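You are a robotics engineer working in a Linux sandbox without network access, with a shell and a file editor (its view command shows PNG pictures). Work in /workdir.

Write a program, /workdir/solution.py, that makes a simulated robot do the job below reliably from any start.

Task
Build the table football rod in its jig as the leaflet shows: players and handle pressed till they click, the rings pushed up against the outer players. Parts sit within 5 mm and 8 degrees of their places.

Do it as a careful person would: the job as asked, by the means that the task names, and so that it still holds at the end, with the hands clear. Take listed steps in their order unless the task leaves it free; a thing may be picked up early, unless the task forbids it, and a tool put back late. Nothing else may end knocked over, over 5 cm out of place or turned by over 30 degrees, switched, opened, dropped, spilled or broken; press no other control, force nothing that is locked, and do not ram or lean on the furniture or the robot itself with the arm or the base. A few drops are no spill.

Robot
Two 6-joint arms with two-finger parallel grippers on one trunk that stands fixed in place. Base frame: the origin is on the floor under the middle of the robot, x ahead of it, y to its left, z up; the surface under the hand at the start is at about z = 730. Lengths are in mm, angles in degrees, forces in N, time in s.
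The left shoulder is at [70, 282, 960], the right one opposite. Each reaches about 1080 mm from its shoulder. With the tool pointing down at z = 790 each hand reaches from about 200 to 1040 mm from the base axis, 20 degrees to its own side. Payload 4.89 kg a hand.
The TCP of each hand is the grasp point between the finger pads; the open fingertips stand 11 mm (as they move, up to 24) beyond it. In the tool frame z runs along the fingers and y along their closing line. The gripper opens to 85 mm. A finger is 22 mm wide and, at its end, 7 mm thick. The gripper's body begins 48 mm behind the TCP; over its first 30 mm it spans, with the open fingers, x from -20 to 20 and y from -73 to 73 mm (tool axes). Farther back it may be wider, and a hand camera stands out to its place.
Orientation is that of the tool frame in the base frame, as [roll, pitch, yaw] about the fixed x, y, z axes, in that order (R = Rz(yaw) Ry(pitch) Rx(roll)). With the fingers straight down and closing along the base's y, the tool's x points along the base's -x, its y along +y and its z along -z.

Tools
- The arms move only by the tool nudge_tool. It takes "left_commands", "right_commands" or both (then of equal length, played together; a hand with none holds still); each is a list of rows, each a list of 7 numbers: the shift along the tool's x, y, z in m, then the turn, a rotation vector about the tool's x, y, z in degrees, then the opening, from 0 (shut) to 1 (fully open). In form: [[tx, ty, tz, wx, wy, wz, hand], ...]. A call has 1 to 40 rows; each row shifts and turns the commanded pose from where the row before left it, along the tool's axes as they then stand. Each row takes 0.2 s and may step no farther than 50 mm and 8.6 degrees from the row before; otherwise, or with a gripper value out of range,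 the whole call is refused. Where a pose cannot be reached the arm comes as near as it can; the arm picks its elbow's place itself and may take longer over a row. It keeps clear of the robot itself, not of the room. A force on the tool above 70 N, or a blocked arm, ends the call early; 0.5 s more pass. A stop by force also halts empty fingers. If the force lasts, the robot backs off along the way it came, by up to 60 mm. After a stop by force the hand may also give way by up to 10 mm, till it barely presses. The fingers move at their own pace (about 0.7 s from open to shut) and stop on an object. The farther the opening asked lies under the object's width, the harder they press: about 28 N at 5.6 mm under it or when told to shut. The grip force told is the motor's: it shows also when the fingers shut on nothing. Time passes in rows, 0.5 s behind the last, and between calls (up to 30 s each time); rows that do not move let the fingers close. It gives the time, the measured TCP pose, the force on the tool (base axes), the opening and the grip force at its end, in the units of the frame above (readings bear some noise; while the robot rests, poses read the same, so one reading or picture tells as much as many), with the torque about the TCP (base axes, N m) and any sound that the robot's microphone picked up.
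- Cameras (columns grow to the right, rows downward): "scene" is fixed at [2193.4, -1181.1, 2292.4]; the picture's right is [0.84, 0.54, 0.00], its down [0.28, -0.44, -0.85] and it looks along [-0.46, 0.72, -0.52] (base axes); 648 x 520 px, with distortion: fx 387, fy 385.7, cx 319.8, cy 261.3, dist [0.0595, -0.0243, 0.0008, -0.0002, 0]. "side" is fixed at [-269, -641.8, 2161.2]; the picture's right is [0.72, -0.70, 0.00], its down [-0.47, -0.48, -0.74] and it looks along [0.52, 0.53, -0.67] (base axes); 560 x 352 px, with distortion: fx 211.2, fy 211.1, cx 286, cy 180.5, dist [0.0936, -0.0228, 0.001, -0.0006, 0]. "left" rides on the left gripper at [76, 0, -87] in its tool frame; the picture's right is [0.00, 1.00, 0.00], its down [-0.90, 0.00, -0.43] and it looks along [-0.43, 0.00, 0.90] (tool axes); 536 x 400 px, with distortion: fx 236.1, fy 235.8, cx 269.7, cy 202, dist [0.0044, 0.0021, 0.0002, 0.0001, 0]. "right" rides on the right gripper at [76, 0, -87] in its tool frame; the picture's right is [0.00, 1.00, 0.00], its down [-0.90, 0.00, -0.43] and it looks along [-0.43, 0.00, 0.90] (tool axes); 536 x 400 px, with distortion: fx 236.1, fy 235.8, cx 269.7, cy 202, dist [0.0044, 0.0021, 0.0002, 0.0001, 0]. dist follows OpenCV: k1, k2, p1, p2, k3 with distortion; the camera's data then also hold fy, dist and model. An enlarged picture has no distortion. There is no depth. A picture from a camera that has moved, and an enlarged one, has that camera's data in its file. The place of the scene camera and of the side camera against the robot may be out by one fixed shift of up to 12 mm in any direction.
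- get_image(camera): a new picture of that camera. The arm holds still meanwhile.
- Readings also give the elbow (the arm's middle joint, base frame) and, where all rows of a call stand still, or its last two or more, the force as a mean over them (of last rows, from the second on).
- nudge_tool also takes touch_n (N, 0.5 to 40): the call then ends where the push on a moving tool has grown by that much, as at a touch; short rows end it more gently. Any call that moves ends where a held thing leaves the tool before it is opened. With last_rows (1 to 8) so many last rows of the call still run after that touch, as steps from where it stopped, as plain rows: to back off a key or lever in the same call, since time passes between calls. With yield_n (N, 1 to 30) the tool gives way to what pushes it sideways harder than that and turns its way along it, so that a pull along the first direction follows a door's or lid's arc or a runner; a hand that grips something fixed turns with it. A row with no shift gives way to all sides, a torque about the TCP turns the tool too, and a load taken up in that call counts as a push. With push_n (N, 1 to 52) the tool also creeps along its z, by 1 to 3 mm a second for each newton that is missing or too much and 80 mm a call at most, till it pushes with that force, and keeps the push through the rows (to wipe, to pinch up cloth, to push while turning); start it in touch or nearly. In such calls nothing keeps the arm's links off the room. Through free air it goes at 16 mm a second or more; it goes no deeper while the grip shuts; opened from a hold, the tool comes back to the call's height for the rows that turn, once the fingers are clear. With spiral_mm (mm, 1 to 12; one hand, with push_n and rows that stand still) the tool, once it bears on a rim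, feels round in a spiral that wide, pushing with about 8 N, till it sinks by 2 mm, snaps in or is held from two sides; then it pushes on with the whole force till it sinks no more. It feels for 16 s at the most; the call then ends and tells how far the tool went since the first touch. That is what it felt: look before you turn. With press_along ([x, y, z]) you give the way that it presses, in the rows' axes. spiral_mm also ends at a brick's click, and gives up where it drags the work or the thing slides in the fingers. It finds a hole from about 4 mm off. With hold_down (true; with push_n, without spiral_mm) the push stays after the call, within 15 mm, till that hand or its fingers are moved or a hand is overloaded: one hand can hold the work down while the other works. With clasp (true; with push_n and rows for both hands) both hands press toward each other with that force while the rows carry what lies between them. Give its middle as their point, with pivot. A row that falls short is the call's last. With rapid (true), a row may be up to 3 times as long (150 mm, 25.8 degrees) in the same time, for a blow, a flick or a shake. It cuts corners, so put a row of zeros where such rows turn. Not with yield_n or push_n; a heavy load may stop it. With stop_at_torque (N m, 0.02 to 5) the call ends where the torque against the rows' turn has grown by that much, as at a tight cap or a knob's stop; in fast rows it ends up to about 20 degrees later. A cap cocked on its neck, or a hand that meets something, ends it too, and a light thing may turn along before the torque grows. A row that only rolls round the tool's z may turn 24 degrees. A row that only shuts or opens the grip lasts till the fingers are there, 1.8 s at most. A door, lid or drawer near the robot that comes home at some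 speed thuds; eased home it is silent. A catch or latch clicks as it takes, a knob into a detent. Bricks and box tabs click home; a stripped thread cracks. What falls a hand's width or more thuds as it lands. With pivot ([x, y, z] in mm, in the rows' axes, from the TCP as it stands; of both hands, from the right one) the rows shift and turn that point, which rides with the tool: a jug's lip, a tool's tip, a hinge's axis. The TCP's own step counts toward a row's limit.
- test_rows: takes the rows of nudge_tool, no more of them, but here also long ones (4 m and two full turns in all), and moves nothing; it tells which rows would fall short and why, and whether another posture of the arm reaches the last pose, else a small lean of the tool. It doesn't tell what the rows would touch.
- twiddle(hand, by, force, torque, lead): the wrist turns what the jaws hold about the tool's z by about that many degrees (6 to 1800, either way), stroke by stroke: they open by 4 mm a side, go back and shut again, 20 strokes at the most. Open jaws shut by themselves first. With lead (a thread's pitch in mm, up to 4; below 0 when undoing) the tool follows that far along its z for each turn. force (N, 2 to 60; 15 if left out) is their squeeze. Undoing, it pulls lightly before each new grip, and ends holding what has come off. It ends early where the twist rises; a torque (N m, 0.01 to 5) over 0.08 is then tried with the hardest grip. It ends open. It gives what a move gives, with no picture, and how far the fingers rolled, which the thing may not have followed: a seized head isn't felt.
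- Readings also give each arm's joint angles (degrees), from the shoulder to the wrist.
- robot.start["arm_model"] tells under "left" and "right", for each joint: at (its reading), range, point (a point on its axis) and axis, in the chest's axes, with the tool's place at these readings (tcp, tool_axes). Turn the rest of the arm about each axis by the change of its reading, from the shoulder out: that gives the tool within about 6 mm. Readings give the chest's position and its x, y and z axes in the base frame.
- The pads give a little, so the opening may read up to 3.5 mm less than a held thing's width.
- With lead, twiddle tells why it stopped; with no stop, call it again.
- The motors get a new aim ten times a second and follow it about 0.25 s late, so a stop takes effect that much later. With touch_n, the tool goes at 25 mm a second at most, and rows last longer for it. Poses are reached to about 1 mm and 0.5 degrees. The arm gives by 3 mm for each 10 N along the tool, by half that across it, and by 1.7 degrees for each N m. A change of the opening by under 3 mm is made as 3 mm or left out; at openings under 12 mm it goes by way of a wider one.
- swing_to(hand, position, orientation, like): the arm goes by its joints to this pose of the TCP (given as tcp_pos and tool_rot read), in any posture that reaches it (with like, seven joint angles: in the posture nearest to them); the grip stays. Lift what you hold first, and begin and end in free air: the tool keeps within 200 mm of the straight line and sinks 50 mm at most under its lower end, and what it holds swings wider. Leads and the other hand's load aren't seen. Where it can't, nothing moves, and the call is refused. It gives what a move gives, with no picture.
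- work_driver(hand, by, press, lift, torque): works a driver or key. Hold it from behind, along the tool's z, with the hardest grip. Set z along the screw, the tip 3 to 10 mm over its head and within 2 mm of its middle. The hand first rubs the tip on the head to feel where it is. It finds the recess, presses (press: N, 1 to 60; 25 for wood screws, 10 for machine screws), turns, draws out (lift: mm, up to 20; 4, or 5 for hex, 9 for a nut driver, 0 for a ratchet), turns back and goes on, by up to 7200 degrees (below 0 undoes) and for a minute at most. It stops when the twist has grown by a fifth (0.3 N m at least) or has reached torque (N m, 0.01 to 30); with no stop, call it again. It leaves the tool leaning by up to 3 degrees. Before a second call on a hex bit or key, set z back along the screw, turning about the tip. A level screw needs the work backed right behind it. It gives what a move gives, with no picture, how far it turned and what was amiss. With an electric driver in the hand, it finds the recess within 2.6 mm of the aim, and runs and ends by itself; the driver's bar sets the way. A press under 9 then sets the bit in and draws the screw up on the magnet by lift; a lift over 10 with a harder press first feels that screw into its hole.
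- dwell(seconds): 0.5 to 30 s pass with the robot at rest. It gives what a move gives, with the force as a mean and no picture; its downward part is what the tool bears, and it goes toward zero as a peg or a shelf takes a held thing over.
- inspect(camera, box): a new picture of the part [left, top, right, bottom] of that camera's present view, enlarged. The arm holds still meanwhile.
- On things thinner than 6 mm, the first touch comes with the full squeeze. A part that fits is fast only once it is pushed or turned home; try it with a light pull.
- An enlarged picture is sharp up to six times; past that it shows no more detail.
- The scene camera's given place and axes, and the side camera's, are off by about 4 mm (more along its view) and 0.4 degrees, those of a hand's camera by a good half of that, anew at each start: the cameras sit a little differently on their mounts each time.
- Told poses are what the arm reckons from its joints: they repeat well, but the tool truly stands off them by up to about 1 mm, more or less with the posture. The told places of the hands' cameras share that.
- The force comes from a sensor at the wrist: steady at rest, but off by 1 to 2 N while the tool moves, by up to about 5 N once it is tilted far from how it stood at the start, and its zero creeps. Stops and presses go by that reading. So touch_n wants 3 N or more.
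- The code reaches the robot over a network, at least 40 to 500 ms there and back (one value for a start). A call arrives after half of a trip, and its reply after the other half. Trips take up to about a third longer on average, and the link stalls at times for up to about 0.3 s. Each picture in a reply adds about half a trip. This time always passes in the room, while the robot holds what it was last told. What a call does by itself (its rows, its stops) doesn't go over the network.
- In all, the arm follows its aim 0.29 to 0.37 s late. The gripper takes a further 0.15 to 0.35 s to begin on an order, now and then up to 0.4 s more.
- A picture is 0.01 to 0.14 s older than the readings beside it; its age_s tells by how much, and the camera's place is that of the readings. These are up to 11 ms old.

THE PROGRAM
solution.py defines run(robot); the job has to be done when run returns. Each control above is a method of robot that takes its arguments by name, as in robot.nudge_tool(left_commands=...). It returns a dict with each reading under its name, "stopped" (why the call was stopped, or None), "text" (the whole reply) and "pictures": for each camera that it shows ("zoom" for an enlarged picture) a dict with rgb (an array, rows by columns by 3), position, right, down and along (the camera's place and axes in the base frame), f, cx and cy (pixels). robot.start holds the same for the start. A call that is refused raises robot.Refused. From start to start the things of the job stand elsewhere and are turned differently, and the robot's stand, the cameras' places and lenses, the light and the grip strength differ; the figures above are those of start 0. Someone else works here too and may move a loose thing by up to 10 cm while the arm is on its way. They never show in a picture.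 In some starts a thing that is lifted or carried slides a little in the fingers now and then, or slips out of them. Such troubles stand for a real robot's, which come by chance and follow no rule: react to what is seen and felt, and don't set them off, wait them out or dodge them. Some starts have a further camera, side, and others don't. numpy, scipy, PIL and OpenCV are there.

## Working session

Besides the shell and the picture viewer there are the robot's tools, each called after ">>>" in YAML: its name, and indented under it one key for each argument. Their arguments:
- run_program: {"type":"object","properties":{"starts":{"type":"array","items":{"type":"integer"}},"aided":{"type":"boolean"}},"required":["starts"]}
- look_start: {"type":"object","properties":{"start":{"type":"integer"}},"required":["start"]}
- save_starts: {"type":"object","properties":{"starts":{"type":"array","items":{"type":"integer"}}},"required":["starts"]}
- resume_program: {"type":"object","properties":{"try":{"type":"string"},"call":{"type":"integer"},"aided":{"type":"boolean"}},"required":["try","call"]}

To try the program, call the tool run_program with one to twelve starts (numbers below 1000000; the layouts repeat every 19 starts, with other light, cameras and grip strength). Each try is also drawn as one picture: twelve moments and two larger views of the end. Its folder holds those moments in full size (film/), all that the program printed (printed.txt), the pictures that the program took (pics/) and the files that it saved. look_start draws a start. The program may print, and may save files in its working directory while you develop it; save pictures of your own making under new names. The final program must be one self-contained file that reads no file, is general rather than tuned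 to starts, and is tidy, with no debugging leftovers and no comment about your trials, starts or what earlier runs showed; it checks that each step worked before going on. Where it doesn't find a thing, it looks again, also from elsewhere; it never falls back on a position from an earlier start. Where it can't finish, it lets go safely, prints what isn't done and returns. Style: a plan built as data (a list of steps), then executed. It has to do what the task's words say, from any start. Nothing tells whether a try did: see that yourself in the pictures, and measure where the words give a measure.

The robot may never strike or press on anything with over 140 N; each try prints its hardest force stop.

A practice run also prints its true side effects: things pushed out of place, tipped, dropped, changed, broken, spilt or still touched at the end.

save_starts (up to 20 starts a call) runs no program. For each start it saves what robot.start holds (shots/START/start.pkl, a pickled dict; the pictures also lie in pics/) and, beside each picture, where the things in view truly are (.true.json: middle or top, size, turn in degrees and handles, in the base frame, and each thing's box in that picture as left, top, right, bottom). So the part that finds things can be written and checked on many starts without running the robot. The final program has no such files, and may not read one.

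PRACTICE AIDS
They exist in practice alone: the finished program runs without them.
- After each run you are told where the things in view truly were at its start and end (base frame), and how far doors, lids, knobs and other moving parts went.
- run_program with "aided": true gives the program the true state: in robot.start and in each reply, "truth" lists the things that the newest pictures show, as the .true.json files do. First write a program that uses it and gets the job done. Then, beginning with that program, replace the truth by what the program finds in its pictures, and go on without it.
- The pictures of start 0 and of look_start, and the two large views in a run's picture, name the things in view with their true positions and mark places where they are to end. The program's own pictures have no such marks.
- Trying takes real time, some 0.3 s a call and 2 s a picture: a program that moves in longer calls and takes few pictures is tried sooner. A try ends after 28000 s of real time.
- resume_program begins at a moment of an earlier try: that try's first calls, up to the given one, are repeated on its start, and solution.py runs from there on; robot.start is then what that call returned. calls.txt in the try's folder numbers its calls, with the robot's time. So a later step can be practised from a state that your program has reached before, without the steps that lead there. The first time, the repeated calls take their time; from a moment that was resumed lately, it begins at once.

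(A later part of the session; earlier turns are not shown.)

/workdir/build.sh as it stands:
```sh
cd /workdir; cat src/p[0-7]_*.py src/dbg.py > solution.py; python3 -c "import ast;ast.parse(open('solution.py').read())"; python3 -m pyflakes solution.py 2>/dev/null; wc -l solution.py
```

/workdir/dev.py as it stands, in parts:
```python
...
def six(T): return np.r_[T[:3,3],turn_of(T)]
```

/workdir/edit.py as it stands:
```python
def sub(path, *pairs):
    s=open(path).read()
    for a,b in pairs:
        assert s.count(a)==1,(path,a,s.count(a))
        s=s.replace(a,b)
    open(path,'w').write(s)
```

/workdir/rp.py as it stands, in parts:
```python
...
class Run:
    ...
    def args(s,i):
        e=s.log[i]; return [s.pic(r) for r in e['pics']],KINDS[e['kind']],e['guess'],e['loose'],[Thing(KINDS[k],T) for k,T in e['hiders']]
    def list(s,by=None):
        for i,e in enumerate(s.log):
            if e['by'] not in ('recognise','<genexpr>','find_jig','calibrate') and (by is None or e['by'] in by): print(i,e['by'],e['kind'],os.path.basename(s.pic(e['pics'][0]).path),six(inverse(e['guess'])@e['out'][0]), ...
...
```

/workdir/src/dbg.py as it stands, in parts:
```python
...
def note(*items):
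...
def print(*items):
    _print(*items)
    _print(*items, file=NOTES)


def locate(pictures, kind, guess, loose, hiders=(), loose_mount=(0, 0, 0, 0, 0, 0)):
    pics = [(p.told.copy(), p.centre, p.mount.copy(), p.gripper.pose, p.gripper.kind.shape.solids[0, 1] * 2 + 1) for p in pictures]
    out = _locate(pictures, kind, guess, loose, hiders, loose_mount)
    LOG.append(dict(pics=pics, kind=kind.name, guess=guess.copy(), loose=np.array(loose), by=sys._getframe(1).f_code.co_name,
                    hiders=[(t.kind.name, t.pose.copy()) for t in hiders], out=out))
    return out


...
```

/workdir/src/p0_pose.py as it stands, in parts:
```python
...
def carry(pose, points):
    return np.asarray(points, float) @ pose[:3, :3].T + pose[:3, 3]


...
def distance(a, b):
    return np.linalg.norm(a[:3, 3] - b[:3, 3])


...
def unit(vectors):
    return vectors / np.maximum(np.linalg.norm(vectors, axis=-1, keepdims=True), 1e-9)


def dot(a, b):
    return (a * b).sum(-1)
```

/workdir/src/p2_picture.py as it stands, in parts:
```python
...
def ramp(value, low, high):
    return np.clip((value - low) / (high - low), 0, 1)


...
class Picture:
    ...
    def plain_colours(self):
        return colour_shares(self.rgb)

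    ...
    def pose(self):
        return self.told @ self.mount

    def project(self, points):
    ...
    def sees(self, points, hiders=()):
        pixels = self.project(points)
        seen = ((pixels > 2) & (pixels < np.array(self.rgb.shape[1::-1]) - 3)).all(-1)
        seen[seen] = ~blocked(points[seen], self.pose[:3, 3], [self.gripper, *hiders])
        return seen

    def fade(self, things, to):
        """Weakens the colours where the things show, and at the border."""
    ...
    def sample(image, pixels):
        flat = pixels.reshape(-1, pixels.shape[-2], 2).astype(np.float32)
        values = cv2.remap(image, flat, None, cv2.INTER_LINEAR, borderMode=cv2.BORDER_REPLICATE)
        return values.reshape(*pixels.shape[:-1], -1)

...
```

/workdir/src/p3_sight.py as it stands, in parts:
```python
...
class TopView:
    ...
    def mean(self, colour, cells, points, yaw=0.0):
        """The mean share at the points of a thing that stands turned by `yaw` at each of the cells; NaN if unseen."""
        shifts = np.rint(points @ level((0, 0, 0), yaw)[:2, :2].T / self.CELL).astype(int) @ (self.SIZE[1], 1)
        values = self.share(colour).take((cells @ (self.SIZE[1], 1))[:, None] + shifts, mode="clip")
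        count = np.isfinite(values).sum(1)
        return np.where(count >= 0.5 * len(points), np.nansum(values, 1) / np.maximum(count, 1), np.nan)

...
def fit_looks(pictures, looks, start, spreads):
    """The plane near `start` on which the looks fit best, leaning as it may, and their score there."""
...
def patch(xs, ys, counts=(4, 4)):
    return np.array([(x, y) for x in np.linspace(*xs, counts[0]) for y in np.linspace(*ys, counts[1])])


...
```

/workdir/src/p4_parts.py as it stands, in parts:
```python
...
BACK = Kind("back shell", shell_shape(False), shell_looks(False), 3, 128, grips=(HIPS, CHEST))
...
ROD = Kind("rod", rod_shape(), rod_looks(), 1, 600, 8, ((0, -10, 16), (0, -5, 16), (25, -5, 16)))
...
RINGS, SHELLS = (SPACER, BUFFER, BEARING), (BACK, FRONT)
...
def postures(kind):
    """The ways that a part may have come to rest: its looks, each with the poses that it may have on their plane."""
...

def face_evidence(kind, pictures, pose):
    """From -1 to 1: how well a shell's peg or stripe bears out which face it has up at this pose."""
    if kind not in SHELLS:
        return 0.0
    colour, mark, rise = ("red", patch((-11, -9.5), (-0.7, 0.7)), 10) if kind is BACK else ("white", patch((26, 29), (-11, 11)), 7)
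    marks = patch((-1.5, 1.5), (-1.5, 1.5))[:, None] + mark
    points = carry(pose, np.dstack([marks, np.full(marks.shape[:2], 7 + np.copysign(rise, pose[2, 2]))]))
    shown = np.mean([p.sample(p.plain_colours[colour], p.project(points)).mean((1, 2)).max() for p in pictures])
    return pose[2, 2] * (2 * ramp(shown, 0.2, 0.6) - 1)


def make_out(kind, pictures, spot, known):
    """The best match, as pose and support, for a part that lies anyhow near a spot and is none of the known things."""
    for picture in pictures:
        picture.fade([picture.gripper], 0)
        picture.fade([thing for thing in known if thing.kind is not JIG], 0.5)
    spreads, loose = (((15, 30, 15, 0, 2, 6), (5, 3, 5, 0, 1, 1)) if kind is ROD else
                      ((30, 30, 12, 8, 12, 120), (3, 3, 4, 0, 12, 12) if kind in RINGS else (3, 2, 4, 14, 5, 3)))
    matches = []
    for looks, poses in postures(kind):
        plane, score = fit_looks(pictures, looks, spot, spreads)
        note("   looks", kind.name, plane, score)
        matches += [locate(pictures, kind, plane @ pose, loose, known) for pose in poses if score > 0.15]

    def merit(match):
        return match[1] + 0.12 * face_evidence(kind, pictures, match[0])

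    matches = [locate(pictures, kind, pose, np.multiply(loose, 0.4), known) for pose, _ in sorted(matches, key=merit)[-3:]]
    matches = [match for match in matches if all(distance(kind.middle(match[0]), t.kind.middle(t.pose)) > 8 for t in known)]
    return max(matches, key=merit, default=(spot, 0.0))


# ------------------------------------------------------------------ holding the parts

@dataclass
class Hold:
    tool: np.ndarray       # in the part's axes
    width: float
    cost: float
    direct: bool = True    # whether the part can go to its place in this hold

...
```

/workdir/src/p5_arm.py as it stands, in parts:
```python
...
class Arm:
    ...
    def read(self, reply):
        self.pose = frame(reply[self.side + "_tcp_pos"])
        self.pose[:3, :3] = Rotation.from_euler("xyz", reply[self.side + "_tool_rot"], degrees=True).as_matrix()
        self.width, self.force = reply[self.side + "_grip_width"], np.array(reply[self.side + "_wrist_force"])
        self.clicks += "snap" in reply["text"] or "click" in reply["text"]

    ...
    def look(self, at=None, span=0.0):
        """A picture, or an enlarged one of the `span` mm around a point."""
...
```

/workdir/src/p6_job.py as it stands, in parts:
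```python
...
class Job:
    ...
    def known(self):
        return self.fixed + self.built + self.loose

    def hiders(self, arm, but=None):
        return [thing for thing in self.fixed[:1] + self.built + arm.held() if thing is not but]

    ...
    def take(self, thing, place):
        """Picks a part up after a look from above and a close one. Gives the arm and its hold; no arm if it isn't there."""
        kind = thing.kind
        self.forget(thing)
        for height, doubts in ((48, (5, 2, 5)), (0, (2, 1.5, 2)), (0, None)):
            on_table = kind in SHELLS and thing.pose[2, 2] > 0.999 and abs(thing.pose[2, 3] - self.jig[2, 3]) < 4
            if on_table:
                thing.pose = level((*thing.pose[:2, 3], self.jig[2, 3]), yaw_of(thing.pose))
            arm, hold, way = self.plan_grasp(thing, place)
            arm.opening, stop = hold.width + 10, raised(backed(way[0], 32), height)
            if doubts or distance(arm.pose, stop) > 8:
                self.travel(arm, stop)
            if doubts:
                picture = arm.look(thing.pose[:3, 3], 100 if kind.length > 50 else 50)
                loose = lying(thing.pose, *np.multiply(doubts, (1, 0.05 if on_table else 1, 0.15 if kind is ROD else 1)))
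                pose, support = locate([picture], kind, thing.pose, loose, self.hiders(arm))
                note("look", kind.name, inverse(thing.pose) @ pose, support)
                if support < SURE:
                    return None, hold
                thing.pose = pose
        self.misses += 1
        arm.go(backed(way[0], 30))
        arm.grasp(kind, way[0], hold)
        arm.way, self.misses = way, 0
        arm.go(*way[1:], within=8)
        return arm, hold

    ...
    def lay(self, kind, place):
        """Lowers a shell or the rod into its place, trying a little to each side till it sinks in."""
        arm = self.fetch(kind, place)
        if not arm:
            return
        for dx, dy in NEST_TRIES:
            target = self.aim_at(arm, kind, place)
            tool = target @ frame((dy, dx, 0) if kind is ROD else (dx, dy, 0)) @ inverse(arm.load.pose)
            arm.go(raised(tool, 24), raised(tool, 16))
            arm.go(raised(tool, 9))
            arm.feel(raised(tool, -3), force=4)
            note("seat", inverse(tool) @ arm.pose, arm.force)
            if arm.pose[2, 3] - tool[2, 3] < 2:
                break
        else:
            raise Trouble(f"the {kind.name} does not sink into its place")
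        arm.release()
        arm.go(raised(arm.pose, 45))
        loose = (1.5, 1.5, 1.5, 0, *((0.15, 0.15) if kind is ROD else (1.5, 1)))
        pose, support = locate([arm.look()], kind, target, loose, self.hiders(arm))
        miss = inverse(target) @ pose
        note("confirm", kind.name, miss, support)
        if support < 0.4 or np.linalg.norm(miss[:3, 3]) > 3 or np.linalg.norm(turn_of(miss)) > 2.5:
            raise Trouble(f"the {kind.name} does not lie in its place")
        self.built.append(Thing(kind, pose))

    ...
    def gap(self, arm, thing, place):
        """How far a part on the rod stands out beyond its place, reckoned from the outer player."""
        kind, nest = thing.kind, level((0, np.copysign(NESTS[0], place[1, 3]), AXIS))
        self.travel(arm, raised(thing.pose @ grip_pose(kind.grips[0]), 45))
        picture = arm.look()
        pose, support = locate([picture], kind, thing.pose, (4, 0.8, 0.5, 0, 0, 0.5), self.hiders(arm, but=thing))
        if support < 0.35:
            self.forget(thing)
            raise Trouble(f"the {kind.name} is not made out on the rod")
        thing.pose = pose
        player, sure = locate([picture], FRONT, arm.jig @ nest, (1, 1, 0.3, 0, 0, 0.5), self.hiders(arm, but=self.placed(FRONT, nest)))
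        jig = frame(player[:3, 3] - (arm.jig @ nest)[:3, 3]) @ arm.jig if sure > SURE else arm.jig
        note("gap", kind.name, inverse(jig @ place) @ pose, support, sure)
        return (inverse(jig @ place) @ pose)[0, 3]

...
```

View /workdir/v/a.png

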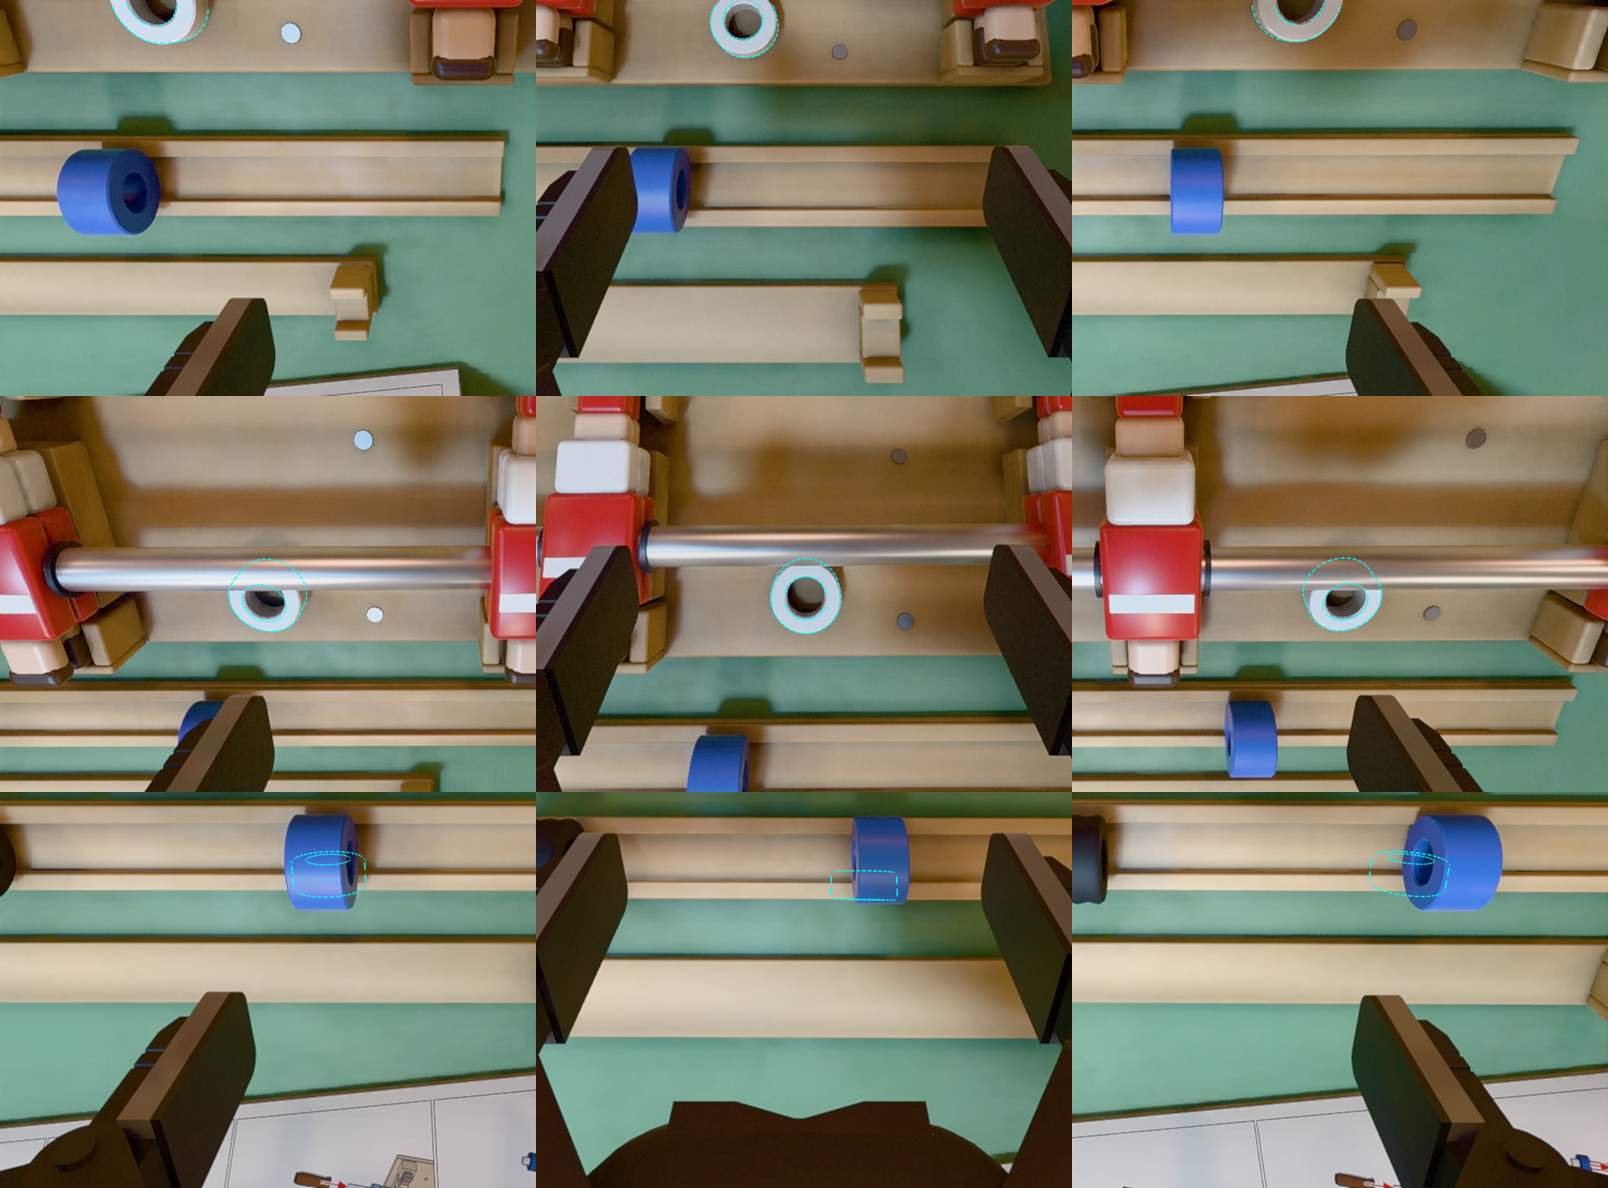

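```bash
cd /workdir && grep -h -B2 "^examine [^bf]\|^examine bu\|^examine be" runs/033_*/notes.txt runs/032_start14/notes.txt | grep "looks\|^examine" | cut -c1-150; cat > t14.py <<'E'
from rp import *
def colour_evidence(kind,pictures,pose,known):
    points=carry(pose,kind.shape.edges[:,:3]/2+kind.shape.edges[:,3:6]/2); normals=unit(kind.shape.edges[:,6:9]+kind.shape.edges[:,9:12])@pose[:3,:3].T
    vals=[]
    for p in pictures:
        k=(dot(unit(p.pose[:3,3]-points),normals)>0.6); k[k]=p.sees(points[k],known)
        if k.any(): vals+=list(p.sample(p.plain_colours[kind.looks[0][0]],p.project(points[k][None]))[0,:,0])
    return np.mean(vals) if vals else -1
for name in sys.argv[1:]:
    R=Run(name)
    idx=[i for i,e in enumerate(R.log) if len(e['pics'])==3]
    groups={}
    for i in idx: groups.setdefault((R.log[i]['kind'],tuple(np.round(R.log[i]['pics'][0][0][:3,3],2))),[]).append(i)
    for n,g in enumerate(groups.values()):
        best=max(g[-3:],key=lambda i:R.log[i]['out'][1])
        pics,kind,_,_,hid=R.args(best)
        print(name,kind.name,best,six(R.log[best]['out'][0]),round(R.log[best]['out'][1],2),'colour %.2f'%colour_evidence(kind,pics,R.log[best]['out'][0],hid))
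E
python3 t14.py 033_start13 033_start7 032_start14
```

```text
   looks spacer (555.2 34.6 744.1 | -2.6 -43.1 -25.5) 0.49
   looks spacer (550.0 40.8 752.2 | -0.3 -16.1 -81.7) 0.57
examine spacer (627.0 68.8 749.7 | 0.0 0.0 -85.6) -> (547.7 40.8 748.2 | -60.0 -75.1 -66.7) 0.67
   looks spacer (559.6 44.5 751.6 | -23.9 17.0 -10.7) 0.53
   looks spacer (550.0 41.0 754.9 | -1.7 1.9 -71.8) 0.71
examine spacer (547.7 40.8 749.7 | 0.0 0.0 -81.7) -> (548.1 41.0 749.1 | -57.4 -69.6 -51.9) 0.46
   looks spacer (558.9 36.6 754.6 | -3.9 33.8 -47.7) 0.47
   looks spacer (549.4 40.3 753.1 | 0.1 -4.2 48.5) 0.72
examine spacer (554.0 42.0 749.7 | 0.0 0.0 20.0) -> (547.9 41.0 748.8 | 37.8 -80.9 37.4) 0.50
   looks spacer (321.5 -728.5 771.1 | 12.1 -15.5 143.7) 0.11
   looks spacer (354.1 -725.4 785.0 | -2.1 -4.0 23.8) 0.22
examine spacer (332.0 -670.0 749.7 | 0.0 0.0 40.0) -> (351.8 -727.2 784.4 | 27.7 -93.4 10.8) 0.03
   looks spacer (637.7 -1.2 734.4 | 9.2 -19.2 18.5) 0.20
   looks spacer (679.0 -92.8 740.5 | -6.4 -7.1 11.2) 0.18
examine spacer (682.0 -26.0 749.7 | 0.0 0.0 10.0) -> (635.5 0.8 729.8 | 10.6 -6.7 -0.3) 0.61
   looks spacer (676.5 -50.0 745.9 | -25.9 14.4 139.2) 0.25
   looks spacer (679.9 -72.0 738.4 | -5.2 2.8 8.0) 0.26
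examine spacer (635.5 0.8 749.7 | 0.0 0.0 0.3) -> (673.5 -52.8 733.7 | -37.8 25.9 170.4) 0.34
   looks spacer (674.7 -32.2 750.4 | -13.4 -21.5 -40.6) 0.22
   looks spacer (621.4 4.1 763.4 | 7.4 17.1 56.9) 0.27
examine spacer (684.0 36.0 749.7 | 0.0 0.0 10.0) -> (668.2 -34.6 744.3 | -19.9 -28.5 -5.2) 0.28
   looks spacer (557.7 36.6 751.3 | -30.5 27.2 -172.0) 0.50
   looks spacer (550.6 40.3 753.0 | -1.6 -0.2 107.1) 0.70
examine spacer (546.5 42.3 749.7 | 0.0 0.0 138.5) -> (548.2 40.9 748.5 | 85.5 -60.1 77.7) 0.49
   looks spacer (558.2 46.2 752.3 | -6.0 5.8 -1.3) 0.45
   looks spacer (549.9 40.2 752.4 | -2.7 -0.6 46.6) 0.71
examine spacer (554.0 42.0 749.7 | 0.0 0.0 90.0) -> (548.2 41.0 748.8 | 39.5 -79.2 32.1) 0.50
   looks spacer (362.5 -725.6 804.7 | 3.1 24.0 110.0) 0.29
   looks spacer (361.7 -726.6 788.3 | -11.0 -18.2 -74.7) 0.21
examine spacer (336.0 -672.0 749.7 | 0.0 0.0 110.0) -> (360.3 -722.4 804.5 | 24.1 5.9 90.9) 0.17
   looks spacer (632.1 4.5 751.0 | 7.9 26.2 -8.3) 0.20
   looks spacer (681.7 -114.5 739.3 | 21.1 -37.9 120.7) 0.18
examine spacer (682.0 -32.0 749.7 | 0.0 0.0 10.0) -> (629.8 3.8 746.9 | 7.9 20.1 -7.0) 0.48
   looks spacer (557.0 41.4 755.0 | -12.3 -27.9 -176.0) 0.39
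   looks spacer (550.4 40.1 751.3 | 4.8 -11.7 39.3) 0.34
examine spacer (629.8 3.8 749.7 | 0.0 0.0 -8.2) -> (548.0 40.3 747.7 | 27.7 -88.1 33.5) 0.74
   looks buffer (621.6 -139.7 748.7 | 2.5 -5.7 178.6) 0.98
   looks buffer (624.8 -141.5 749.9 | 6.6 -4.5 -163.1) 0.98
examine buffer (621.2 -137.5 749.7 | 0.0 0.0 179.8) -> (622.2 -139.3 750.7 | -1.3 1.2 -90.0) 0.85
   looks handle (512.1 -434.7 747.4 | -1.7 3.1 -91.8) 0.65
examine handle (525.2 -437.7 749.7 | 0.0 0.0 -89.8) -> (511.1 -435.4 745.4 | -0.1 0.4 -90.6) 0.83
   looks rod (464.6 -44.2 723.2 | -4.8 -5.2 -85.1) 0.35
examine rod (475.8 -25.0 749.9 | 0.0 0.0 -89.8) -> (465.2 -47.0 710.4 | -4.7 -5.1 -84.6) 0.50
   looks rod (474.1 -24.0 776.7 | -0.1 0.1 89.0) 0.34
examine rod (476.0 -24.0 749.9 | 0.0 0.0 90.0) -> (475.0 -26.1 774.5 | -0.0 -0.0 -90.3) 0.72
   looks buffer (572.1 -24.0 754.0 | 13.0 -2.0 0.7) 1.00
   looks buffer (571.9 -25.6 751.5 | -4.2 0.0 163.4) 1.00
examine buffer (570.8 -24.6 749.9 | 0.0 0.0 89.7) -> (571.9 -23.7 750.7 | -1.7 -1.4 90.0) 0.85
   looks handle (539.4 -296.9 749.4 | -4.8 -0.7 -93.3) 0.80
examine handle (520.4 -317.5 749.9 | 0.0 0.0 -87.0) -> (538.4 -300.8 745.8 | 2.3 -3.7 -91.2) 0.76
   looks spacer (624.0 147.5 757.5 | -14.3 6.1 -89.7) 0.83
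   looks spacer (627.4 153.1 744.0 | -18.9 32.1 172.2) 0.49
examine spacer (622.5 148.1 749.6 | -0.0 -0.0 -134.2) -> (622.3 148.4 748.9 | -9.0 9.1 -89.7) 0.75
033_start13 back shell 81 [375.35 127.33 729.97   0.53   0.11 -55.64] 0.84 colour 0.49
033_start13 back shell 92 [375.34 127.42 730.34  -0.18   0.28 -55.7 ] 0.67 colour 0.46
033_start13 back shell 105 [375.49 128.42 730.31  -0.25   0.54 -56.16] 0.77 colour 0.47
033_start13 spacer 173 [547.74  40.83 748.21 -60.03 -75.14 -66.75] 0.67 colour 0.77
033_start13 spacer 181 [548.08  40.97 749.13 -57.39 -69.62 -51.92] 0.46 colour 0.86
033_start13 spacer 189 [547.92  40.99 748.82  37.82 -80.9   37.35] 0.5 colour 0.85
033_start13 spacer 191 [ 351.81 -727.23  784.44   27.72  -93.35   10.78] 0.03 colour 0.79
033_start13 spacer 199 [635.51   0.81 729.83  10.56  -6.65  -0.3 ] 0.61 colour 0.12
033_start13 spacer 207 [673.52 -52.77 733.74 -37.8   25.91 170.43] 0.34 colour 0.33
033_start13 spacer 215 [618.28   6.9  757.61  45.6  -78.64  43.46] 0.38 colour 0.16
033_start13 spacer 257 [548.19  40.91 748.55  85.46 -60.14  77.72] 0.49 colour 0.85
033_start13 spacer 265 [548.17  40.99 748.81  39.48 -79.22  32.14] 0.5 colour 0.86
033_start13 spacer 273 [ 360.34 -722.39  804.55   24.06    5.91   90.9 ] 0.17 colour 0.74
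033_start13 spacer 281 [626.17   2.26 750.22  20.93  20.1   87.51] 0.81 colour 0.00
033_start13 spacer 289 [548.03  40.26 747.72  27.71 -88.15  33.53] 0.74 colour 0.54
033_start13 buffer 305 [ 622.23 -139.34  750.74   -1.34    1.15  -89.98] 0.85 colour 0.96
033_start13 handle 327 [ 511.13 -435.4   745.4    -0.09    0.41  -90.57] 0.83 colour 0.70
033_start7 rod 97 [465.18 -47.03 710.43  -4.74  -5.11 -84.57] 0.5 colour 0.58
033_start7 rod 102 [475.02 -26.1  774.52  -0.01  -0.01 -90.25] 0.72 colour 0.97
033_start7 buffer 143 [571.94 -23.73 750.67  -1.71  -1.39  89.97] 0.85 colour 0.99
033_start7 handle 181 [ 538.36 -300.77  745.82    2.28   -3.73  -91.2 ] 0.76 colour 0.85
032_start14 back shell 76 [356.3  184.15 746.02  92.96 110.38  11.72] 0.38 colour 0.25
032_start14 back shell 88 [365.13 164.24 729.73  -0.59   0.3  -75.53] 0.79 colour 0.47
032_start14 back shell 99 [341.67  80.87 729.62  -1.27   0.99 -40.59] 0.76 colour 0.63
032_start14 back shell 115 [415.95 280.67 748.08 179.58   0.2   -0.25] 0.78 colour 0.46
032_start14 back shell 129 [419.43 280.   729.83  -0.     0.16   0.08] 0.71 colour 0.47
032_start14 back shell 148 [ 391.24 -164.02  729.47   -1.88   -1.2    62.1 ] 0.79 colour 0.49
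032_start14 back shell 168 [ 505.75 -230.44  760.75    0.93   -0.24    0.07] 0.77 colour 0.47
032_start14 front shell 194 [534.01 168.65 780.99  -8.2   10.79 -63.51] 0.7 colour 0.40
032_start14 front shell 225 [507.93 -81.89 766.67   4.4  -22.92   1.17] 0.77 colour 0.43
032_start14 front shell 259 [ 455.85 -322.48  743.43  177.51   27.74   -0.44] 0.77 colour 0.50
032_start14 front shell 274 [460.55 320.27 729.67  -0.83  -0.02   0.26] 0.79 colour 0.39
032_start14 spacer 289 [622.31 148.36 748.86  -9.03   9.14 -89.65] 0.75 colour 0.74
```

```bash
cd /workdir && grep -h -A6 "STEP thread the left spacer" runs/032_start14/notes.txt | cut -c1-170; grep -h -A22 "^survey" runs/033_start13/notes.txt | cut -c1-120 | tail -24; cat > t15.py <<'E'
from rp import *
exec(open('t14.py').read().split('for name in')[0])
import collections
D=collections.defaultdict(list)
for name in sys.argv[1:]:
    R=Run(name)
    for i,e in enumerate(R.log):
        if e['by'] in('take','pick_up','gap','lay') and e['kind'] not in ('jig','back shell','front shell'):
            try: pics,kind,_,_,hid=R.args(i)
            except Exception as x: continue
            D[e['by'],e['kind']].append((round(e['out'][1],2),round(float(colour_evidence(kind,pics,e['out'][0],hid)),2)))
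for k,v in sorted(D.items()): print(k,'support',np.sort([a for a,b in v])[:6],'colour',np.sort([b for a,b in v])[:8],'both',np.sort([a+.6*(b-.6) for a,b in v])[:6],len(v))
E
python3 t15.py 033_start13 033_start7 032_start14 032_start16 027_start11 027_start15 027_start17 027_start18 027_start20 027_start21 027_start3
```

```text
STEP thread the left spacer
look spacer (-1.1 -1.4 -1.1 | 0.0 0.0 12.0) 0.29
   looks spacer (624.0 147.5 757.5 | -14.3 6.1 -89.7) 0.83
   looks spacer (627.4 153.1 744.0 | -18.9 32.1 172.2) 0.49
examine spacer (622.5 148.1 749.6 | -0.0 -0.0 -134.2) -> (622.3 148.4 748.9 | -9.0 9.1 -89.7) 0.75
      TRUTH ([622.0, 74.0, 749.0], 0.0, 90, [733.0, 764.0]) ([622.0, 149.0, 749.0], 0.0, 90, [733.0, 764.0])
look spacer (0.1 -0.8 -0.5 | -0.0 -0.1 0.0) 0.92
--
survey 
    jig (505.5 -40.4 729.7 | 0.1 0.1 -0.1) 
    leaflet (764.1 -57.9 729.7 | 0.0 0.0 8.0) 
    spacer (546.5 42.3 749.4 | 0.0 0.0 138.5) 
    bearing (621.6 4.5 751.7 | 0.0 0.0 87.8) 
    buffer (621.2 -137.5 746.6 | 0.0 0.0 179.8) 
    handle (621.3 -254.8 749.8 | 0.0 0.0 -89.9)
Trouble in 'thread the right spacer': the spacer lies where no hand can take it
STEP thread the right spacer
   looks spacer (557.7 36.6 751.3 | -30.5 27.2 -172.0) 0.50
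   looks spacer (550.6 40.3 753.0 | -1.6 -0.2 107.1) 0.70
examine spacer (546.5 42.3 749.7 | 0.0 0.0 138.5) -> (548.2 40.9 748.5 | 85.5 -60.1 77.7) 0.49
      TRUTH ([548.0, 40.0, 748.0], 80.0, 0, [742.0, 754.0]) ([526.0, 173.0, 774.0], 0.0, 90, [758.0, 790.0])
   looks spacer (558.2 46.2 752.3 | -6.0 5.8 -1.3) 0.45
   looks spacer (549.9 40.2 752.4 | -2.7 -0.6 46.6) 0.71
examine spacer (554.0 42.0 749.7 | 0.0 0.0 90.0) -> (548.2 41.0 748.8 | 39.5 -79.2 32.1) 0.50
      TRUTH ([548.0, 40.0, 748.0], 80.0, 0, [742.0, 754.0]) ([526.0, 173.0, 774.0], 0.0, 90, [758.0, 790.0])
   looks spacer (362.5 -725.6 804.7 | 3.1 24.0 110.0) 0.29
   looks spacer (361.7 -726.6 788.3 | -11.0 -18.2 -74.7) 0.21
examine spacer (336.0 -672.0 749.7 | 0.0 0.0 110.0) -> (360.3 -722.4 804.5 | 24.1 5.9 90.9) 0.17
      TRUTH ([548.0, 40.0, 748.0], 80.0, 0, [742.0, 754.0]) ([526.0, 173.0, 774.0], 0.0, 90, [758.0, 790.0])
   looks spacer (632.1 4.5 751.0 | 7.9 26.2 -8.3) 0.20
   looks spacer (681.7 -114.5 739.3 | 21.1 -37.9 120.7) 0.18
('gap', 'bearing') support [0.46 0.56 0.56 0.56 0.59 0.59] colour [0.98 0.99 0.99 0.99 0.99 0.99 0.99 0.99] both [0.69 0.79 0.79 0.8  0.82 0.83] 19
('gap', 'buffer') support [0.49 0.65 0.67 0.67 0.69 0.73] colour [0.95 0.95 0.96 0.96 0.96 0.96 0.96 0.96] both [0.71 0.88 0.9  0.91 0.91 0.96] 37
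('gap', 'handle') support [0.77 0.81 0.84 0.85 0.85 0.85] colour [0.65 0.66 0.7  0.72 0.72 0.72 0.73 0.73] both [0.87 0.89 0.95 0.95 0.96 0.97] 27
('gap', 'spacer') support [0.68 0.88 0.91 0.91 0.93 0.94] colour [0.12 0.17 0.2  0.21 0.21 0.21 0.24 0.25] both [0.45 0.64 0.68 0.69 0.69 0.72] 21
('lay', 'rod') support [0.83 0.84 0.86 0.9 ] colour [1. 1. 1. 1.] both [1.07 1.08 1.1  1.14] 4
('take', 'bearing') support [0.94 0.94 0.94 0.94 0.94 0.94] colour [0.89 0.91 0.91 0.94 0.95 0.96 0.98 0.98] both [1.12 1.14 1.15 1.15 1.16 1.17] 18
('take', 'buffer') support [0.52 0.81 0.83 0.84 0.87 0.87] colour [0.9  0.99 0.99 0.99 0.99 0.99 0.99 0.99] both [0.7  1.05 1.07 1.08 1.11 1.11] 49
('take', 'handle') support [0.73 0.8  0.8  0.81 0.81 0.81] colour [0.63 0.64 0.67 0.68 0.73 0.75 0.75 0.76] both [0.82 0.83 0.83 0.85 0.91 0.91] 22
('take', 'rod') support [0.9  0.93 0.95 0.96 0.96 0.97] colour [0.98 1.   1.   1.   1.   1.   1.   1.  ] both [1.14 1.17 1.19 1.2  1.2  1.21] 24
('take', 'spacer') support [0.29 0.68 0.73 0.8  0.81 0.83] colour [0.23 0.24 0.26 0.26 0.27 0.27 0.27 0.27] both [0.34 0.55 0.6  0.61 0.64 0.64] 45
```

```bash
cd /workdir && python3 - <<'E'
from edit import sub
s=open('src/p4_parts.py').read()
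a=s.index('def face_evidence'); b=s.index('# ------------------------------------------------------------------ holding')
new='''def face_evidence(kind, pictures, pose):
    """From -1 to 1: how well a shell's peg or stripe bears out which face it has up at this pose."""
    colour, mark, rise = (("red", patch((-11, -9.5), (-0.7, 0.7)), 10) if kind is BACK else
                          ("white", patch((26, 29), (-11, 11)), 7))
    marks = patch((-1.5, 1.5), (-1.5, 1.5))[:, None] + mark
    points = carry(pose, np.dstack([marks, np.full(marks.shape[:2], 7 + np.copysign(rise, pose[2, 2]))]))
    shown = np.mean([p.sample(p.plain_colours[colour], p.project(points)).mean((1, 2)).max() for p in pictures])
    return pose[2, 2] * (2 * ramp(shown, 0.2, 0.6) - 1)


def own_colour(kind, pictures, pose, hiders):
    """How much a round part at this pose shows its own colour."""
    edges, shares = kind.shape.edges, [0.3]
    points, normals = carry(pose, edges[:, :3]), unit(edges[:, 6:9] + edges[:, 9:12]) @ pose[:3, :3].T
    for picture in pictures:
        shown = (dot(unit(picture.pose[:3, 3] - points), normals) > 0.6) & picture.sees(points, hiders)
        shares += list(picture.sample(picture.plain_colours[kind.looks[0][0]], picture.project(points[None]))[0, shown, 0])
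    return np.mean(shares)


def identify(pictures, kind, guess, loose, hiders):
    """Like `locate`, with the support raised or lowered by what the colours tell."""
    pose, support = locate(pictures, kind, guess, loose, hiders)
    if kind in SHELLS:
        return pose, support + 0.12 * face_evidence(kind, pictures, pose)
    return pose, support + np.interp(own_colour(kind, pictures, pose, hiders), (0, 0.15, 0.55, 0.85), (-0.3, 0, 0, 0.15))


def make_out(kind, pictures, spot, known):
    """The best match, as pose and support, for a part that lies anyhow near a spot and is none of the known things."""
    def possible(match):
        middle = kind.middle(match[0])
        return middle[2, 3] > known[0].pose[2, 3] + 3 and all(distance(middle, t.kind.middle(t.pose)) > 8 for t in known)

    for picture in pictures:
        picture.fade([picture.gripper], 0)
        picture.fade(known[1:], 0.5)
    spreads, loose = (((15, 30, 15, 0, 2, 6), (5, 3, 5, 0, 1, 1)) if kind is ROD else
                      ((30, 30, 12, 8, 12, 120), (3, 3, 4, 0, 12, 12) if kind in RINGS else (3, 2, 4, 14, 5, 3)))
    matches = []
    for looks, poses in postures(kind):
        plane, score = fit_looks(pictures, looks, spot, spreads)
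        note("   looks", kind.name, plane, score)
        matches += [identify(pictures, kind, plane @ pose, loose, known) for pose in poses if score > 0.15]
    best = sorted(matches, key=lambda match: match[1])[-3:]
    matches = [identify(pictures, kind, pose, np.multiply(loose, 0.4), known) for pose, _ in best]
    return max(filter(possible, matches), key=lambda match: match[1], default=(spot, 0.0))


'''
open('src/p4_parts.py','w').write(s[:a]+new+s[b:])
sub('src/p6_job.py',
('pose, support = locate([picture], kind, thing.pose, loose, self.hiders(arm))','pose, support = identify([picture], kind, thing.pose, loose, self.hiders(arm))'),
('pose, support = locate([picture], kind, thing.pose, (4, 0.8','pose, support = identify([picture], kind, thing.pose, (4, 0.8'),
('pose, support = locate([arm.look()], kind, target','pose, support = identify([arm.look()], kind, target'))
sub('src/dbg.py',('by=sys._getframe(1).f_code.co_name','by=sys._getframe(2 if sys._getframe(1).f_code.co_name == "identify" else 1).f_code.co_name'))
E
cat > t15.py <<'E'
from rp import *
import collections
D=collections.defaultdict(list)
for name in sys.argv[1:]:
    R=Run(name)
    for i,e in enumerate(R.log):
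        if e['by'] in('take','pick_up','gap','lay','confirm') and e['kind'] in ('back shell','front shell'):
            try: pics,kind,_,_,hid=R.args(i)
            except Exception as x: continue
            D[e['by'],e['kind']].append((round(e['out'][1],2),round(float(face_evidence(kind,pics,e['out'][0])),2)))
for k,v in sorted(D.items()): print(k,'support',np.sort([a for a,b in v])[:8],'face',np.sort([b for a,b in v])[:12],'both',np.sort([a+.12*b for a,b in v])[:8],len(v))
E
python3 t15.py 033_start13 033_start7 032_start14 032_start16 027_start11 027_start15 027_start17 027_start18 027_start20 027_start21 027_start3
```

```text
('confirm', 'back shell') support [0.6  0.64 0.64 0.65 0.68 0.69 0.69 0.7 ] face [0.35 0.48 0.77 1.   1.   1.   1.   1.   1.   1.   1.   1.  ] both [0.7  0.72 0.76 0.77 0.78 0.8  0.8  0.81] 21
('confirm', 'front shell') support [0.77 0.81 0.81 0.81 0.82 0.82 0.83 0.85] face [0.95 1.   1.   1.   1.   1.   1.   1.   1.   1.   1.   1.  ] both [0.89 0.93 0.93 0.93 0.94 0.94 0.95 0.97] 21
('gap', 'front shell') support [0. 0. 0. 0. 0. 0. 0. 0.] face [-1. -1. -1. -1. -1. -1. -1. -1. -1. -1. -1. -1.] both [-0.12 -0.12 -0.12 -0.12 -0.12 -0.12 -0.12 -0.12] 104
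('lay', 'back shell') support [0.61 0.65 0.65 0.67 0.68 0.68 0.69 0.71] face [0.12 1.   1.   1.   1.   1.   1.   1.   1.   1.   1.   1.  ] both [0.72 0.73 0.77 0.77 0.79 0.8  0.8  0.81] 34
('lay', 'front shell') support [0.72 0.73 0.74 0.79 0.79 0.79 0.8  0.82] face [0.17 0.94 1.   1.   1.   1.   1.   1.   1.   1.   1.   1.  ] both [0.84 0.85 0.86 0.89 0.91 0.91 0.91 0.92] 12
('take', 'back shell') support [0.1  0.15 0.72 0.73 0.75 0.79 0.79 0.79] face [-1.   -1.   -1.   -1.    0.01  0.01  1.    1.    1.    1.    1.    1.  ] both [-0.02  0.03  0.67  0.69  0.81  0.83  0.84  0.85] 90
('take', 'front shell') support [0.65 0.71 0.77 0.77 0.8  0.82 0.82 0.82] face [-1.   -0.19 -0.01  0.17  0.24  0.25  0.46  0.66  0.72  0.83  0.92  0.92] both [0.77 0.83 0.85 0.86 0.89 0.89 0.92 0.92] 80
```

```bash
cd /workdir && grep -h "^gap\|^pushed\|^pressed\|^slide\|^enter" runs/033_start13/notes.txt runs/033_start7/notes.txt runs/032_start16/notes.txt | cut -c1-150
```

```text
enter 0 0 False (11.9 0.2 0.0 | -0.1 0.2 0.0) [0.3 -0.1 0.3]
slide False (-0.7 0.1 -0.2 | -0.0 0.1 0.0) [0.1 0.1 0.2]
gap spacer (1.6 0.1 -0.3 | 0.1 0.2 -0.1) 0.94 0.83
enter 0 0 False (12.4 0.6 -0.1 | 0.0 -0.0 -0.0) [-0.5 -0.2 0.1]
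slide False (-0.1 0.0 0.2 | -0.1 -0.0 -0.0) [-0.5 0.8 0.3]
gap buffer (1.0 -0.0 -0.8 | 0.1 -0.3 0.0) 0.88 0.75
enter 0 0 False (6.8 -0.3 9.7 | -0.0 0.2 -0.1) [0.4 0.2 -0.2]
slide True (-4.0 -0.6 -7.1 | -0.0 0.2 -0.1) [1.2 1.1 1.1]
slide True (-1.4 -0.0 -3.3 | 0.0 0.2 -0.0) [0.1 1.3 1.0]
gap spacer (3.6 0.1 0.4 | 0.0 0.3 0.0) 0.68 0.79
enter 0 0 False (11.8 0.4 -0.1 | -0.2 0.2 0.0) [-0.5 -0.6 0.0]
slide False (0.2 -0.3 -0.8 | -0.2 0.2 0.0) [0.0 0.1 -0.3]
gap buffer (0.7 0.3 -0.4 | 0.2 0.2 -0.1) 0.86 0.73
enter 0 0 False (12.0 -0.5 -0.1 | -0.0 -0.1 0.1) [0.4 0.3 0.0]
slide False (0.8 -0.2 -0.4 | -0.0 -0.1 0.0) [0.0 0.2 -0.5]
gap bearing (-0.3 0.2 -0.2 | 0.0 -0.1 -0.0) 0.69 0.87
enter 0 0 False (12.4 0.0 0.2 | -0.2 0.0 0.1) [-0.3 0.1 0.0]
slide False (-0.1 -0.6 0.4 | -0.2 0.0 0.1) [-0.5 0.0 -0.2]
gap handle (0.7 0.5 -1.7 | 0.2 0.0 0.1) 0.90 0.00
gap handle (0.7 0.5 -2.1 | 0.2 0.0 0.2) 0.93 0.00
pushed (6.6 0.7 -0.4 | 0.2 -0.1 0.2)
pressed (8.1 0.9 -1.4 | 0.1 -0.3 0.2)
gap handle (-2.2 1.2 -2.5 | 0.2 0.0 0.2) 0.98 0.00
gap bearing (0.3 -0.7 -0.4 | 0.0 -0.1 0.0) 0.63 0.81
gap buffer (2.9 0.2 -1.0 | 0.1 -0.3 0.1) 0.94 0.80
pushed (7.7 0.4 0.3 | -0.1 -0.2 -0.3)
pressed (7.7 0.4 0.3 | -0.1 -0.2 -0.3)
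gap buffer (0.4 0.2 -1.0 | 0.1 -0.3 0.1) 0.96 0.77
enter 0 0 False (12.5 0.5 -0.0 | -0.1 -0.3 0.0) [-0.5 -0.1 -0.5]
slide False (-0.4 -0.0 -0.6 | 0.2 0.4 0.0) [-0.4 0.6 -1.4]
gap spacer (0.2 0.4 0.2 | -0.2 0.3 -0.1) 0.98 0.79
enter 0 0 False (12.3 -0.0 -0.1 | -0.1 -0.0 0.1) [-0.2 0.9 0.3]
slide True (-15.6 -0.7 -0.5 | -0.1 -0.0 0.1) [0.0 -0.6 1.1]
slide True (-13.1 -0.2 -0.2 | -0.1 -0.0 0.1) [-0.3 -0.4 1.3]
slide True (-7.5 -0.5 -0.3 | 0.4 0.1 -0.0) [-0.2 -0.8 1.1]
gap buffer (9.1 0.4 -1.2 | -0.4 0.1 -0.1) 0.88 0.70
enter 0 0 False (11.8 -0.5 -0.3 | 0.1 0.3 0.1) [-0.2 0.2 -0.2]
slide False (-1.3 -0.2 -1.3 | 0.1 0.1 0.1) [-0.5 -0.8 -2.3]
gap spacer (0.6 -0.5 1.0 | -0.1 0.2 -0.1) 0.91 0.80
enter 0 0 False (12.2 0.3 0.5 | -0.0 0.2 -0.4) [-0.2 0.1 0.2]
slide False (0.2 -0.2 -0.4 | -0.0 0.1 -0.2) [0.2 -0.4 -0.5]
gap buffer (0.3 -0.8 -0.3 | 0.0 0.2 0.2) 0.67 0.76
enter 0 0 False (12.6 0.6 -0.1 | 0.2 0.2 -0.2) [-0.3 0.3 0.1]
slide False (0.6 -0.1 -0.2 | 0.1 0.0 -0.1) [-0.1 -0.5 0.1]
gap bearing (-0.1 -0.8 -0.5 | -0.2 0.1 0.2) 0.76 0.93
enter 0 0 False (12.2 0.1 0.3 | -0.2 -0.2 0.1) [0.2 0.5 0.1]
slide False (0.2 0.1 0.2 | -0.2 -0.1 -0.1) [-0.2 0.0 0.5]
gap handle (0.2 -0.5 -2.0 | 0.3 -0.2 0.0) 0.85 0.00
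gap handle (0.6 -0.5 -2.3 | 0.3 -0.2 -0.1) 0.84 0.00
pushed (6.2 -0.1 -0.7 | 0.1 -0.2 0.0)
pressed (7.6 -0.2 -0.3 | 0.1 -0.2 0.0)
gap handle (-1.8 -0.2 -2.7 | 0.3 -0.2 -0.1) 0.97 0.00
gap bearing (0.3 -0.4 -0.5 | -0.2 0.1 0.2) 0.61 0.88
gap buffer (13.0 0.8 -1.6 | -0.4 0.1 -0.1) 0.82 0.80
pushed (17.6 0.0 -0.0 | -0.1 -0.0 -0.3)
pressed (17.6 0.0 -0.0 | -0.1 -0.0 -0.3)
gap buffer (0.2 0.6 -1.6 | -0.4 0.1 -0.1) 0.94 0.77
enter 0 0 False (12.0 -0.5 0.1 | -0.0 0.0 -0.0) [-0.3 0.2 -0.1]
slide False (-0.2 0.4 -0.2 | -0.0 0.0 -0.0) [-0.3 0.5 0.0]
gap spacer (1.2 0.1 -0.4 | 0.0 0.0 -0.0) 0.99 0.81
enter 0 0 False (12.3 -0.0 0.2 | -0.0 -0.1 0.1) [0.6 0.3 0.4]
slide True (-9.1 -0.1 0.0 | -0.0 -0.1 0.1) [0.6 -0.5 0.9]
slide False (-0.7 -0.5 -0.1 | -0.0 -0.1 0.0) [1.0 0.6 0.2]
gap buffer (1.8 0.1 -0.7 | 0.0 -0.2 -0.1) 0.94 0.72
enter 0 0 False (12.0 0.6 0.5 | -0.2 0.1 0.2) [0.1 -0.1 0.4]
slide False (0.2 0.0 -0.9 | -0.1 0.1 0.1) [-0.3 -1.2 -1.9]
gap spacer (-0.3 0.4 0.3 | 0.1 0.1 -0.1) 0.91 0.71
enter 0 0 False (11.7 0.1 0.3 | 0.3 0.0 -0.0) [0.4 0.0 -0.2]
slide False (-0.6 0.3 -0.2 | 0.2 0.0 -0.0) [-0.5 -0.7 0.2]
gap buffer (0.0 -0.0 -0.6 | -0.3 0.0 -0.0) 0.76 0.81
enter 0 0 False (12.2 0.0 0.7 | 0.2 0.2 -0.1) [-1.0 0.4 0.1]
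slide False (0.3 -0.1 -0.1 | -0.2 0.0 0.3) [-3.0 -3.0 -0.2]
gap bearing (-0.5 0.1 -0.7 | 0.1 0.1 -0.2) 0.66 0.90
enter 0 0 True (-0.0 -0.1 0.0 | 0.1 -0.3 -0.1) [-2.0 -1.2 0.2]
enter 0 1.50 True (0.1 0.2 -1.8 | 0.1 -0.1 0.3) [-0.7 -1.4 -2.3]
enter 0 -1.50 True (0.1 -0.2 1.6 | -0.3 0.3 -0.2) [0.1 -0.6 1.1]
enter 0 3 True (-1.0 0.5 -3.2 | 0.3 -0.1 0.4) [1.3 -1.6 -0.1]
enter 0 -3 False (11.9 -0.3 2.6 | -0.2 0.0 -0.2) [0.7 -0.7 0.7]
slide False (0.2 0.2 -1.2 | -0.1 0.0 -0.1) [0.5 -1.8 4.3]
gap handle (0.4 2.0 -2.5 | 0.2 0.0 0.3) 0.92 0.00
gap handle (0.4 2.0 -2.8 | 0.2 0.0 0.2) 0.88 0.00
pushed (5.9 -0.0 -0.2 | 0.2 -0.2 0.0)
pressed (7.2 0.1 -0.5 | 0.2 -0.2 0.0)
gap handle (-1.8 1.9 -3.1 | 0.2 0.0 0.3) 0.98 0.00
gap bearing (0.0 -0.2 -0.9 | 0.1 0.1 -0.1) 0.66 0.93
gap buffer (5.2 0.8 -0.8 | 0.0 -0.2 -0.1) 0.67 0.82
pushed (10.3 0.8 0.2 | -0.1 -0.0 -0.0)
pressed (10.3 0.8 0.2 | -0.1 -0.0 -0.0)
gap buffer (0.6 1.1 -0.8 | 0.0 -0.2 -0.1) 0.87 0.83
```

```bash
cd /workdir && sed -n '/STEP put the handle on/,/STEP press the handle/p' runs/032_start16/notes.txt | cut -c1-170; grep -h "calibrate\|felt" runs/032_start16/notes.txt; grep -h "^enter" runs/02[67]*/notes.txt runs/03*/notes.txt | awk '{print $2,$3,$4}' | sort | uniq -c
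```

```text
STEP put the handle on
look handle (1.6 0.6 -1.5 | 0.0 0.0 -0.1) 0.80
look handle (0.0 0.3 0.0 | 0.0 0.0 -0.0) 0.88
grasp right (622.5 -219.7 765.9 | -127.0 -127.2 -0.1) 31.60 hold (15.0 0.0 15.7 | 0.0 180.0 0.0) 0.00
      TRUE rod handle [525.0, -387.0, 776.0] -11.00 90 [759.0, 793.0]
load handle (0.0 0.4 -0.2 | -0.0 -0.4 -0.0) 0.91 wide (0.1 0.5 -0.4 | 0.0 -0.9 0.0) 0.86
rod (-1.7 0.1 0.0 | 0.0 0.0 0.0) 0.83
enter 0 0 True (-0.0 -0.1 0.0 | 0.1 -0.3 -0.1) [-2.0 -1.2 0.2]
load handle (-0.0 -0.2 -0.1 | 0.0 -0.2 0.1) 0.87 wide (0.1 -0.1 0.0 | 0.0 -1.0 0.2) 0.91
rod (-1.9 -0.7 0.0 | 0.0 0.0 0.0) 0.93
enter 0 1.50 True (0.1 0.2 -1.8 | 0.1 -0.1 0.3) [-0.7 -1.4 -2.3]
load handle (-0.1 0.2 -0.1 | -0.0 -0.1 -0.0) 0.95 wide (-0.1 0.2 -0.7 | -0.0 -0.1 -0.0) 0.95
rod (-1.8 0.7 0.0 | 0.0 0.0 0.0) 0.85
enter 0 -1.50 True (0.1 -0.2 1.6 | -0.3 0.3 -0.2) [0.1 -0.6 1.1]
load handle (0.7 0.2 -0.1 | -0.0 -0.8 0.1) 0.85 wide (0.7 0.2 -0.1 | -0.0 -0.8 0.1) 0.95
rod (-2.3 1.4 -0.0 | 0.0 0.0 0.0) 0.90
enter 0 3 True (-1.0 0.5 -3.2 | 0.3 -0.1 0.4) [1.3 -1.6 -0.1]
      TRUE rod handle [526.0, -384.0, 779.0] 27.00 91 [761.0, 796.0]
load handle (-0.5 -0.4 0.1 | 0.0 0.3 0.1) 0.93 wide (-0.8 -0.4 1.5 | 0.0 -2.2 0.1) 0.84
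rod (-1.7 2.0 -0.0 | 0.0 0.0 0.0) 1.00
enter 0 -3 False (11.9 -0.3 2.6 | -0.2 0.0 -0.2) [0.7 -0.7 0.7]
slide False (0.2 0.2 -1.2 | -0.1 0.0 -0.1) [0.5 -1.8 4.3]
      TRUE rod handle [527.0, -325.0, 774.0] 24.00 91 [756.0, 792.0]
gap handle (0.4 2.0 -2.5 | 0.2 0.0 0.3) 0.92 0.00
AT call 548 cpu 125.97 MB 582
STEP press the handle home
felt 0.31
calibrate left (505.2 11.0 730.0 | -0.0 0.1 -0.0) 0.84 (-2.6 -0.4 0.6 | 0.1 0.2 0.1)
felt 0.98
calibrate right (505.5 10.4 730.3 | -0.0 0.0 -0.1) 0.73 (3.0 0.7 4.4 | -0.2 0.2 0.0)
      1 -1 -1 False
      9 -1 -1 True
     16 -1 0 True
      9 -1 1 True
      6 0 -1 False
     10 0 -1 True
      1 0 -1.50 True
      5 0 -2 False
      4 0 -2 True
      1 0 -3 False
     81 0 0 False
     39 0 0 True
     16 0 1 True
      1 0 1.50 True
      9 0 2 True
      1 0 3 True
      9 1 -1 True
      2 1 0 False
     16 1 0 True
     10 1 1 True
```

```bash
cd /workdir && bash build.sh; echo 'DROPS = (2, 1.0, ("spacer","buffer","bearing","handle","rod"))' >> solution.py
```

```text
1665 solution.py
```

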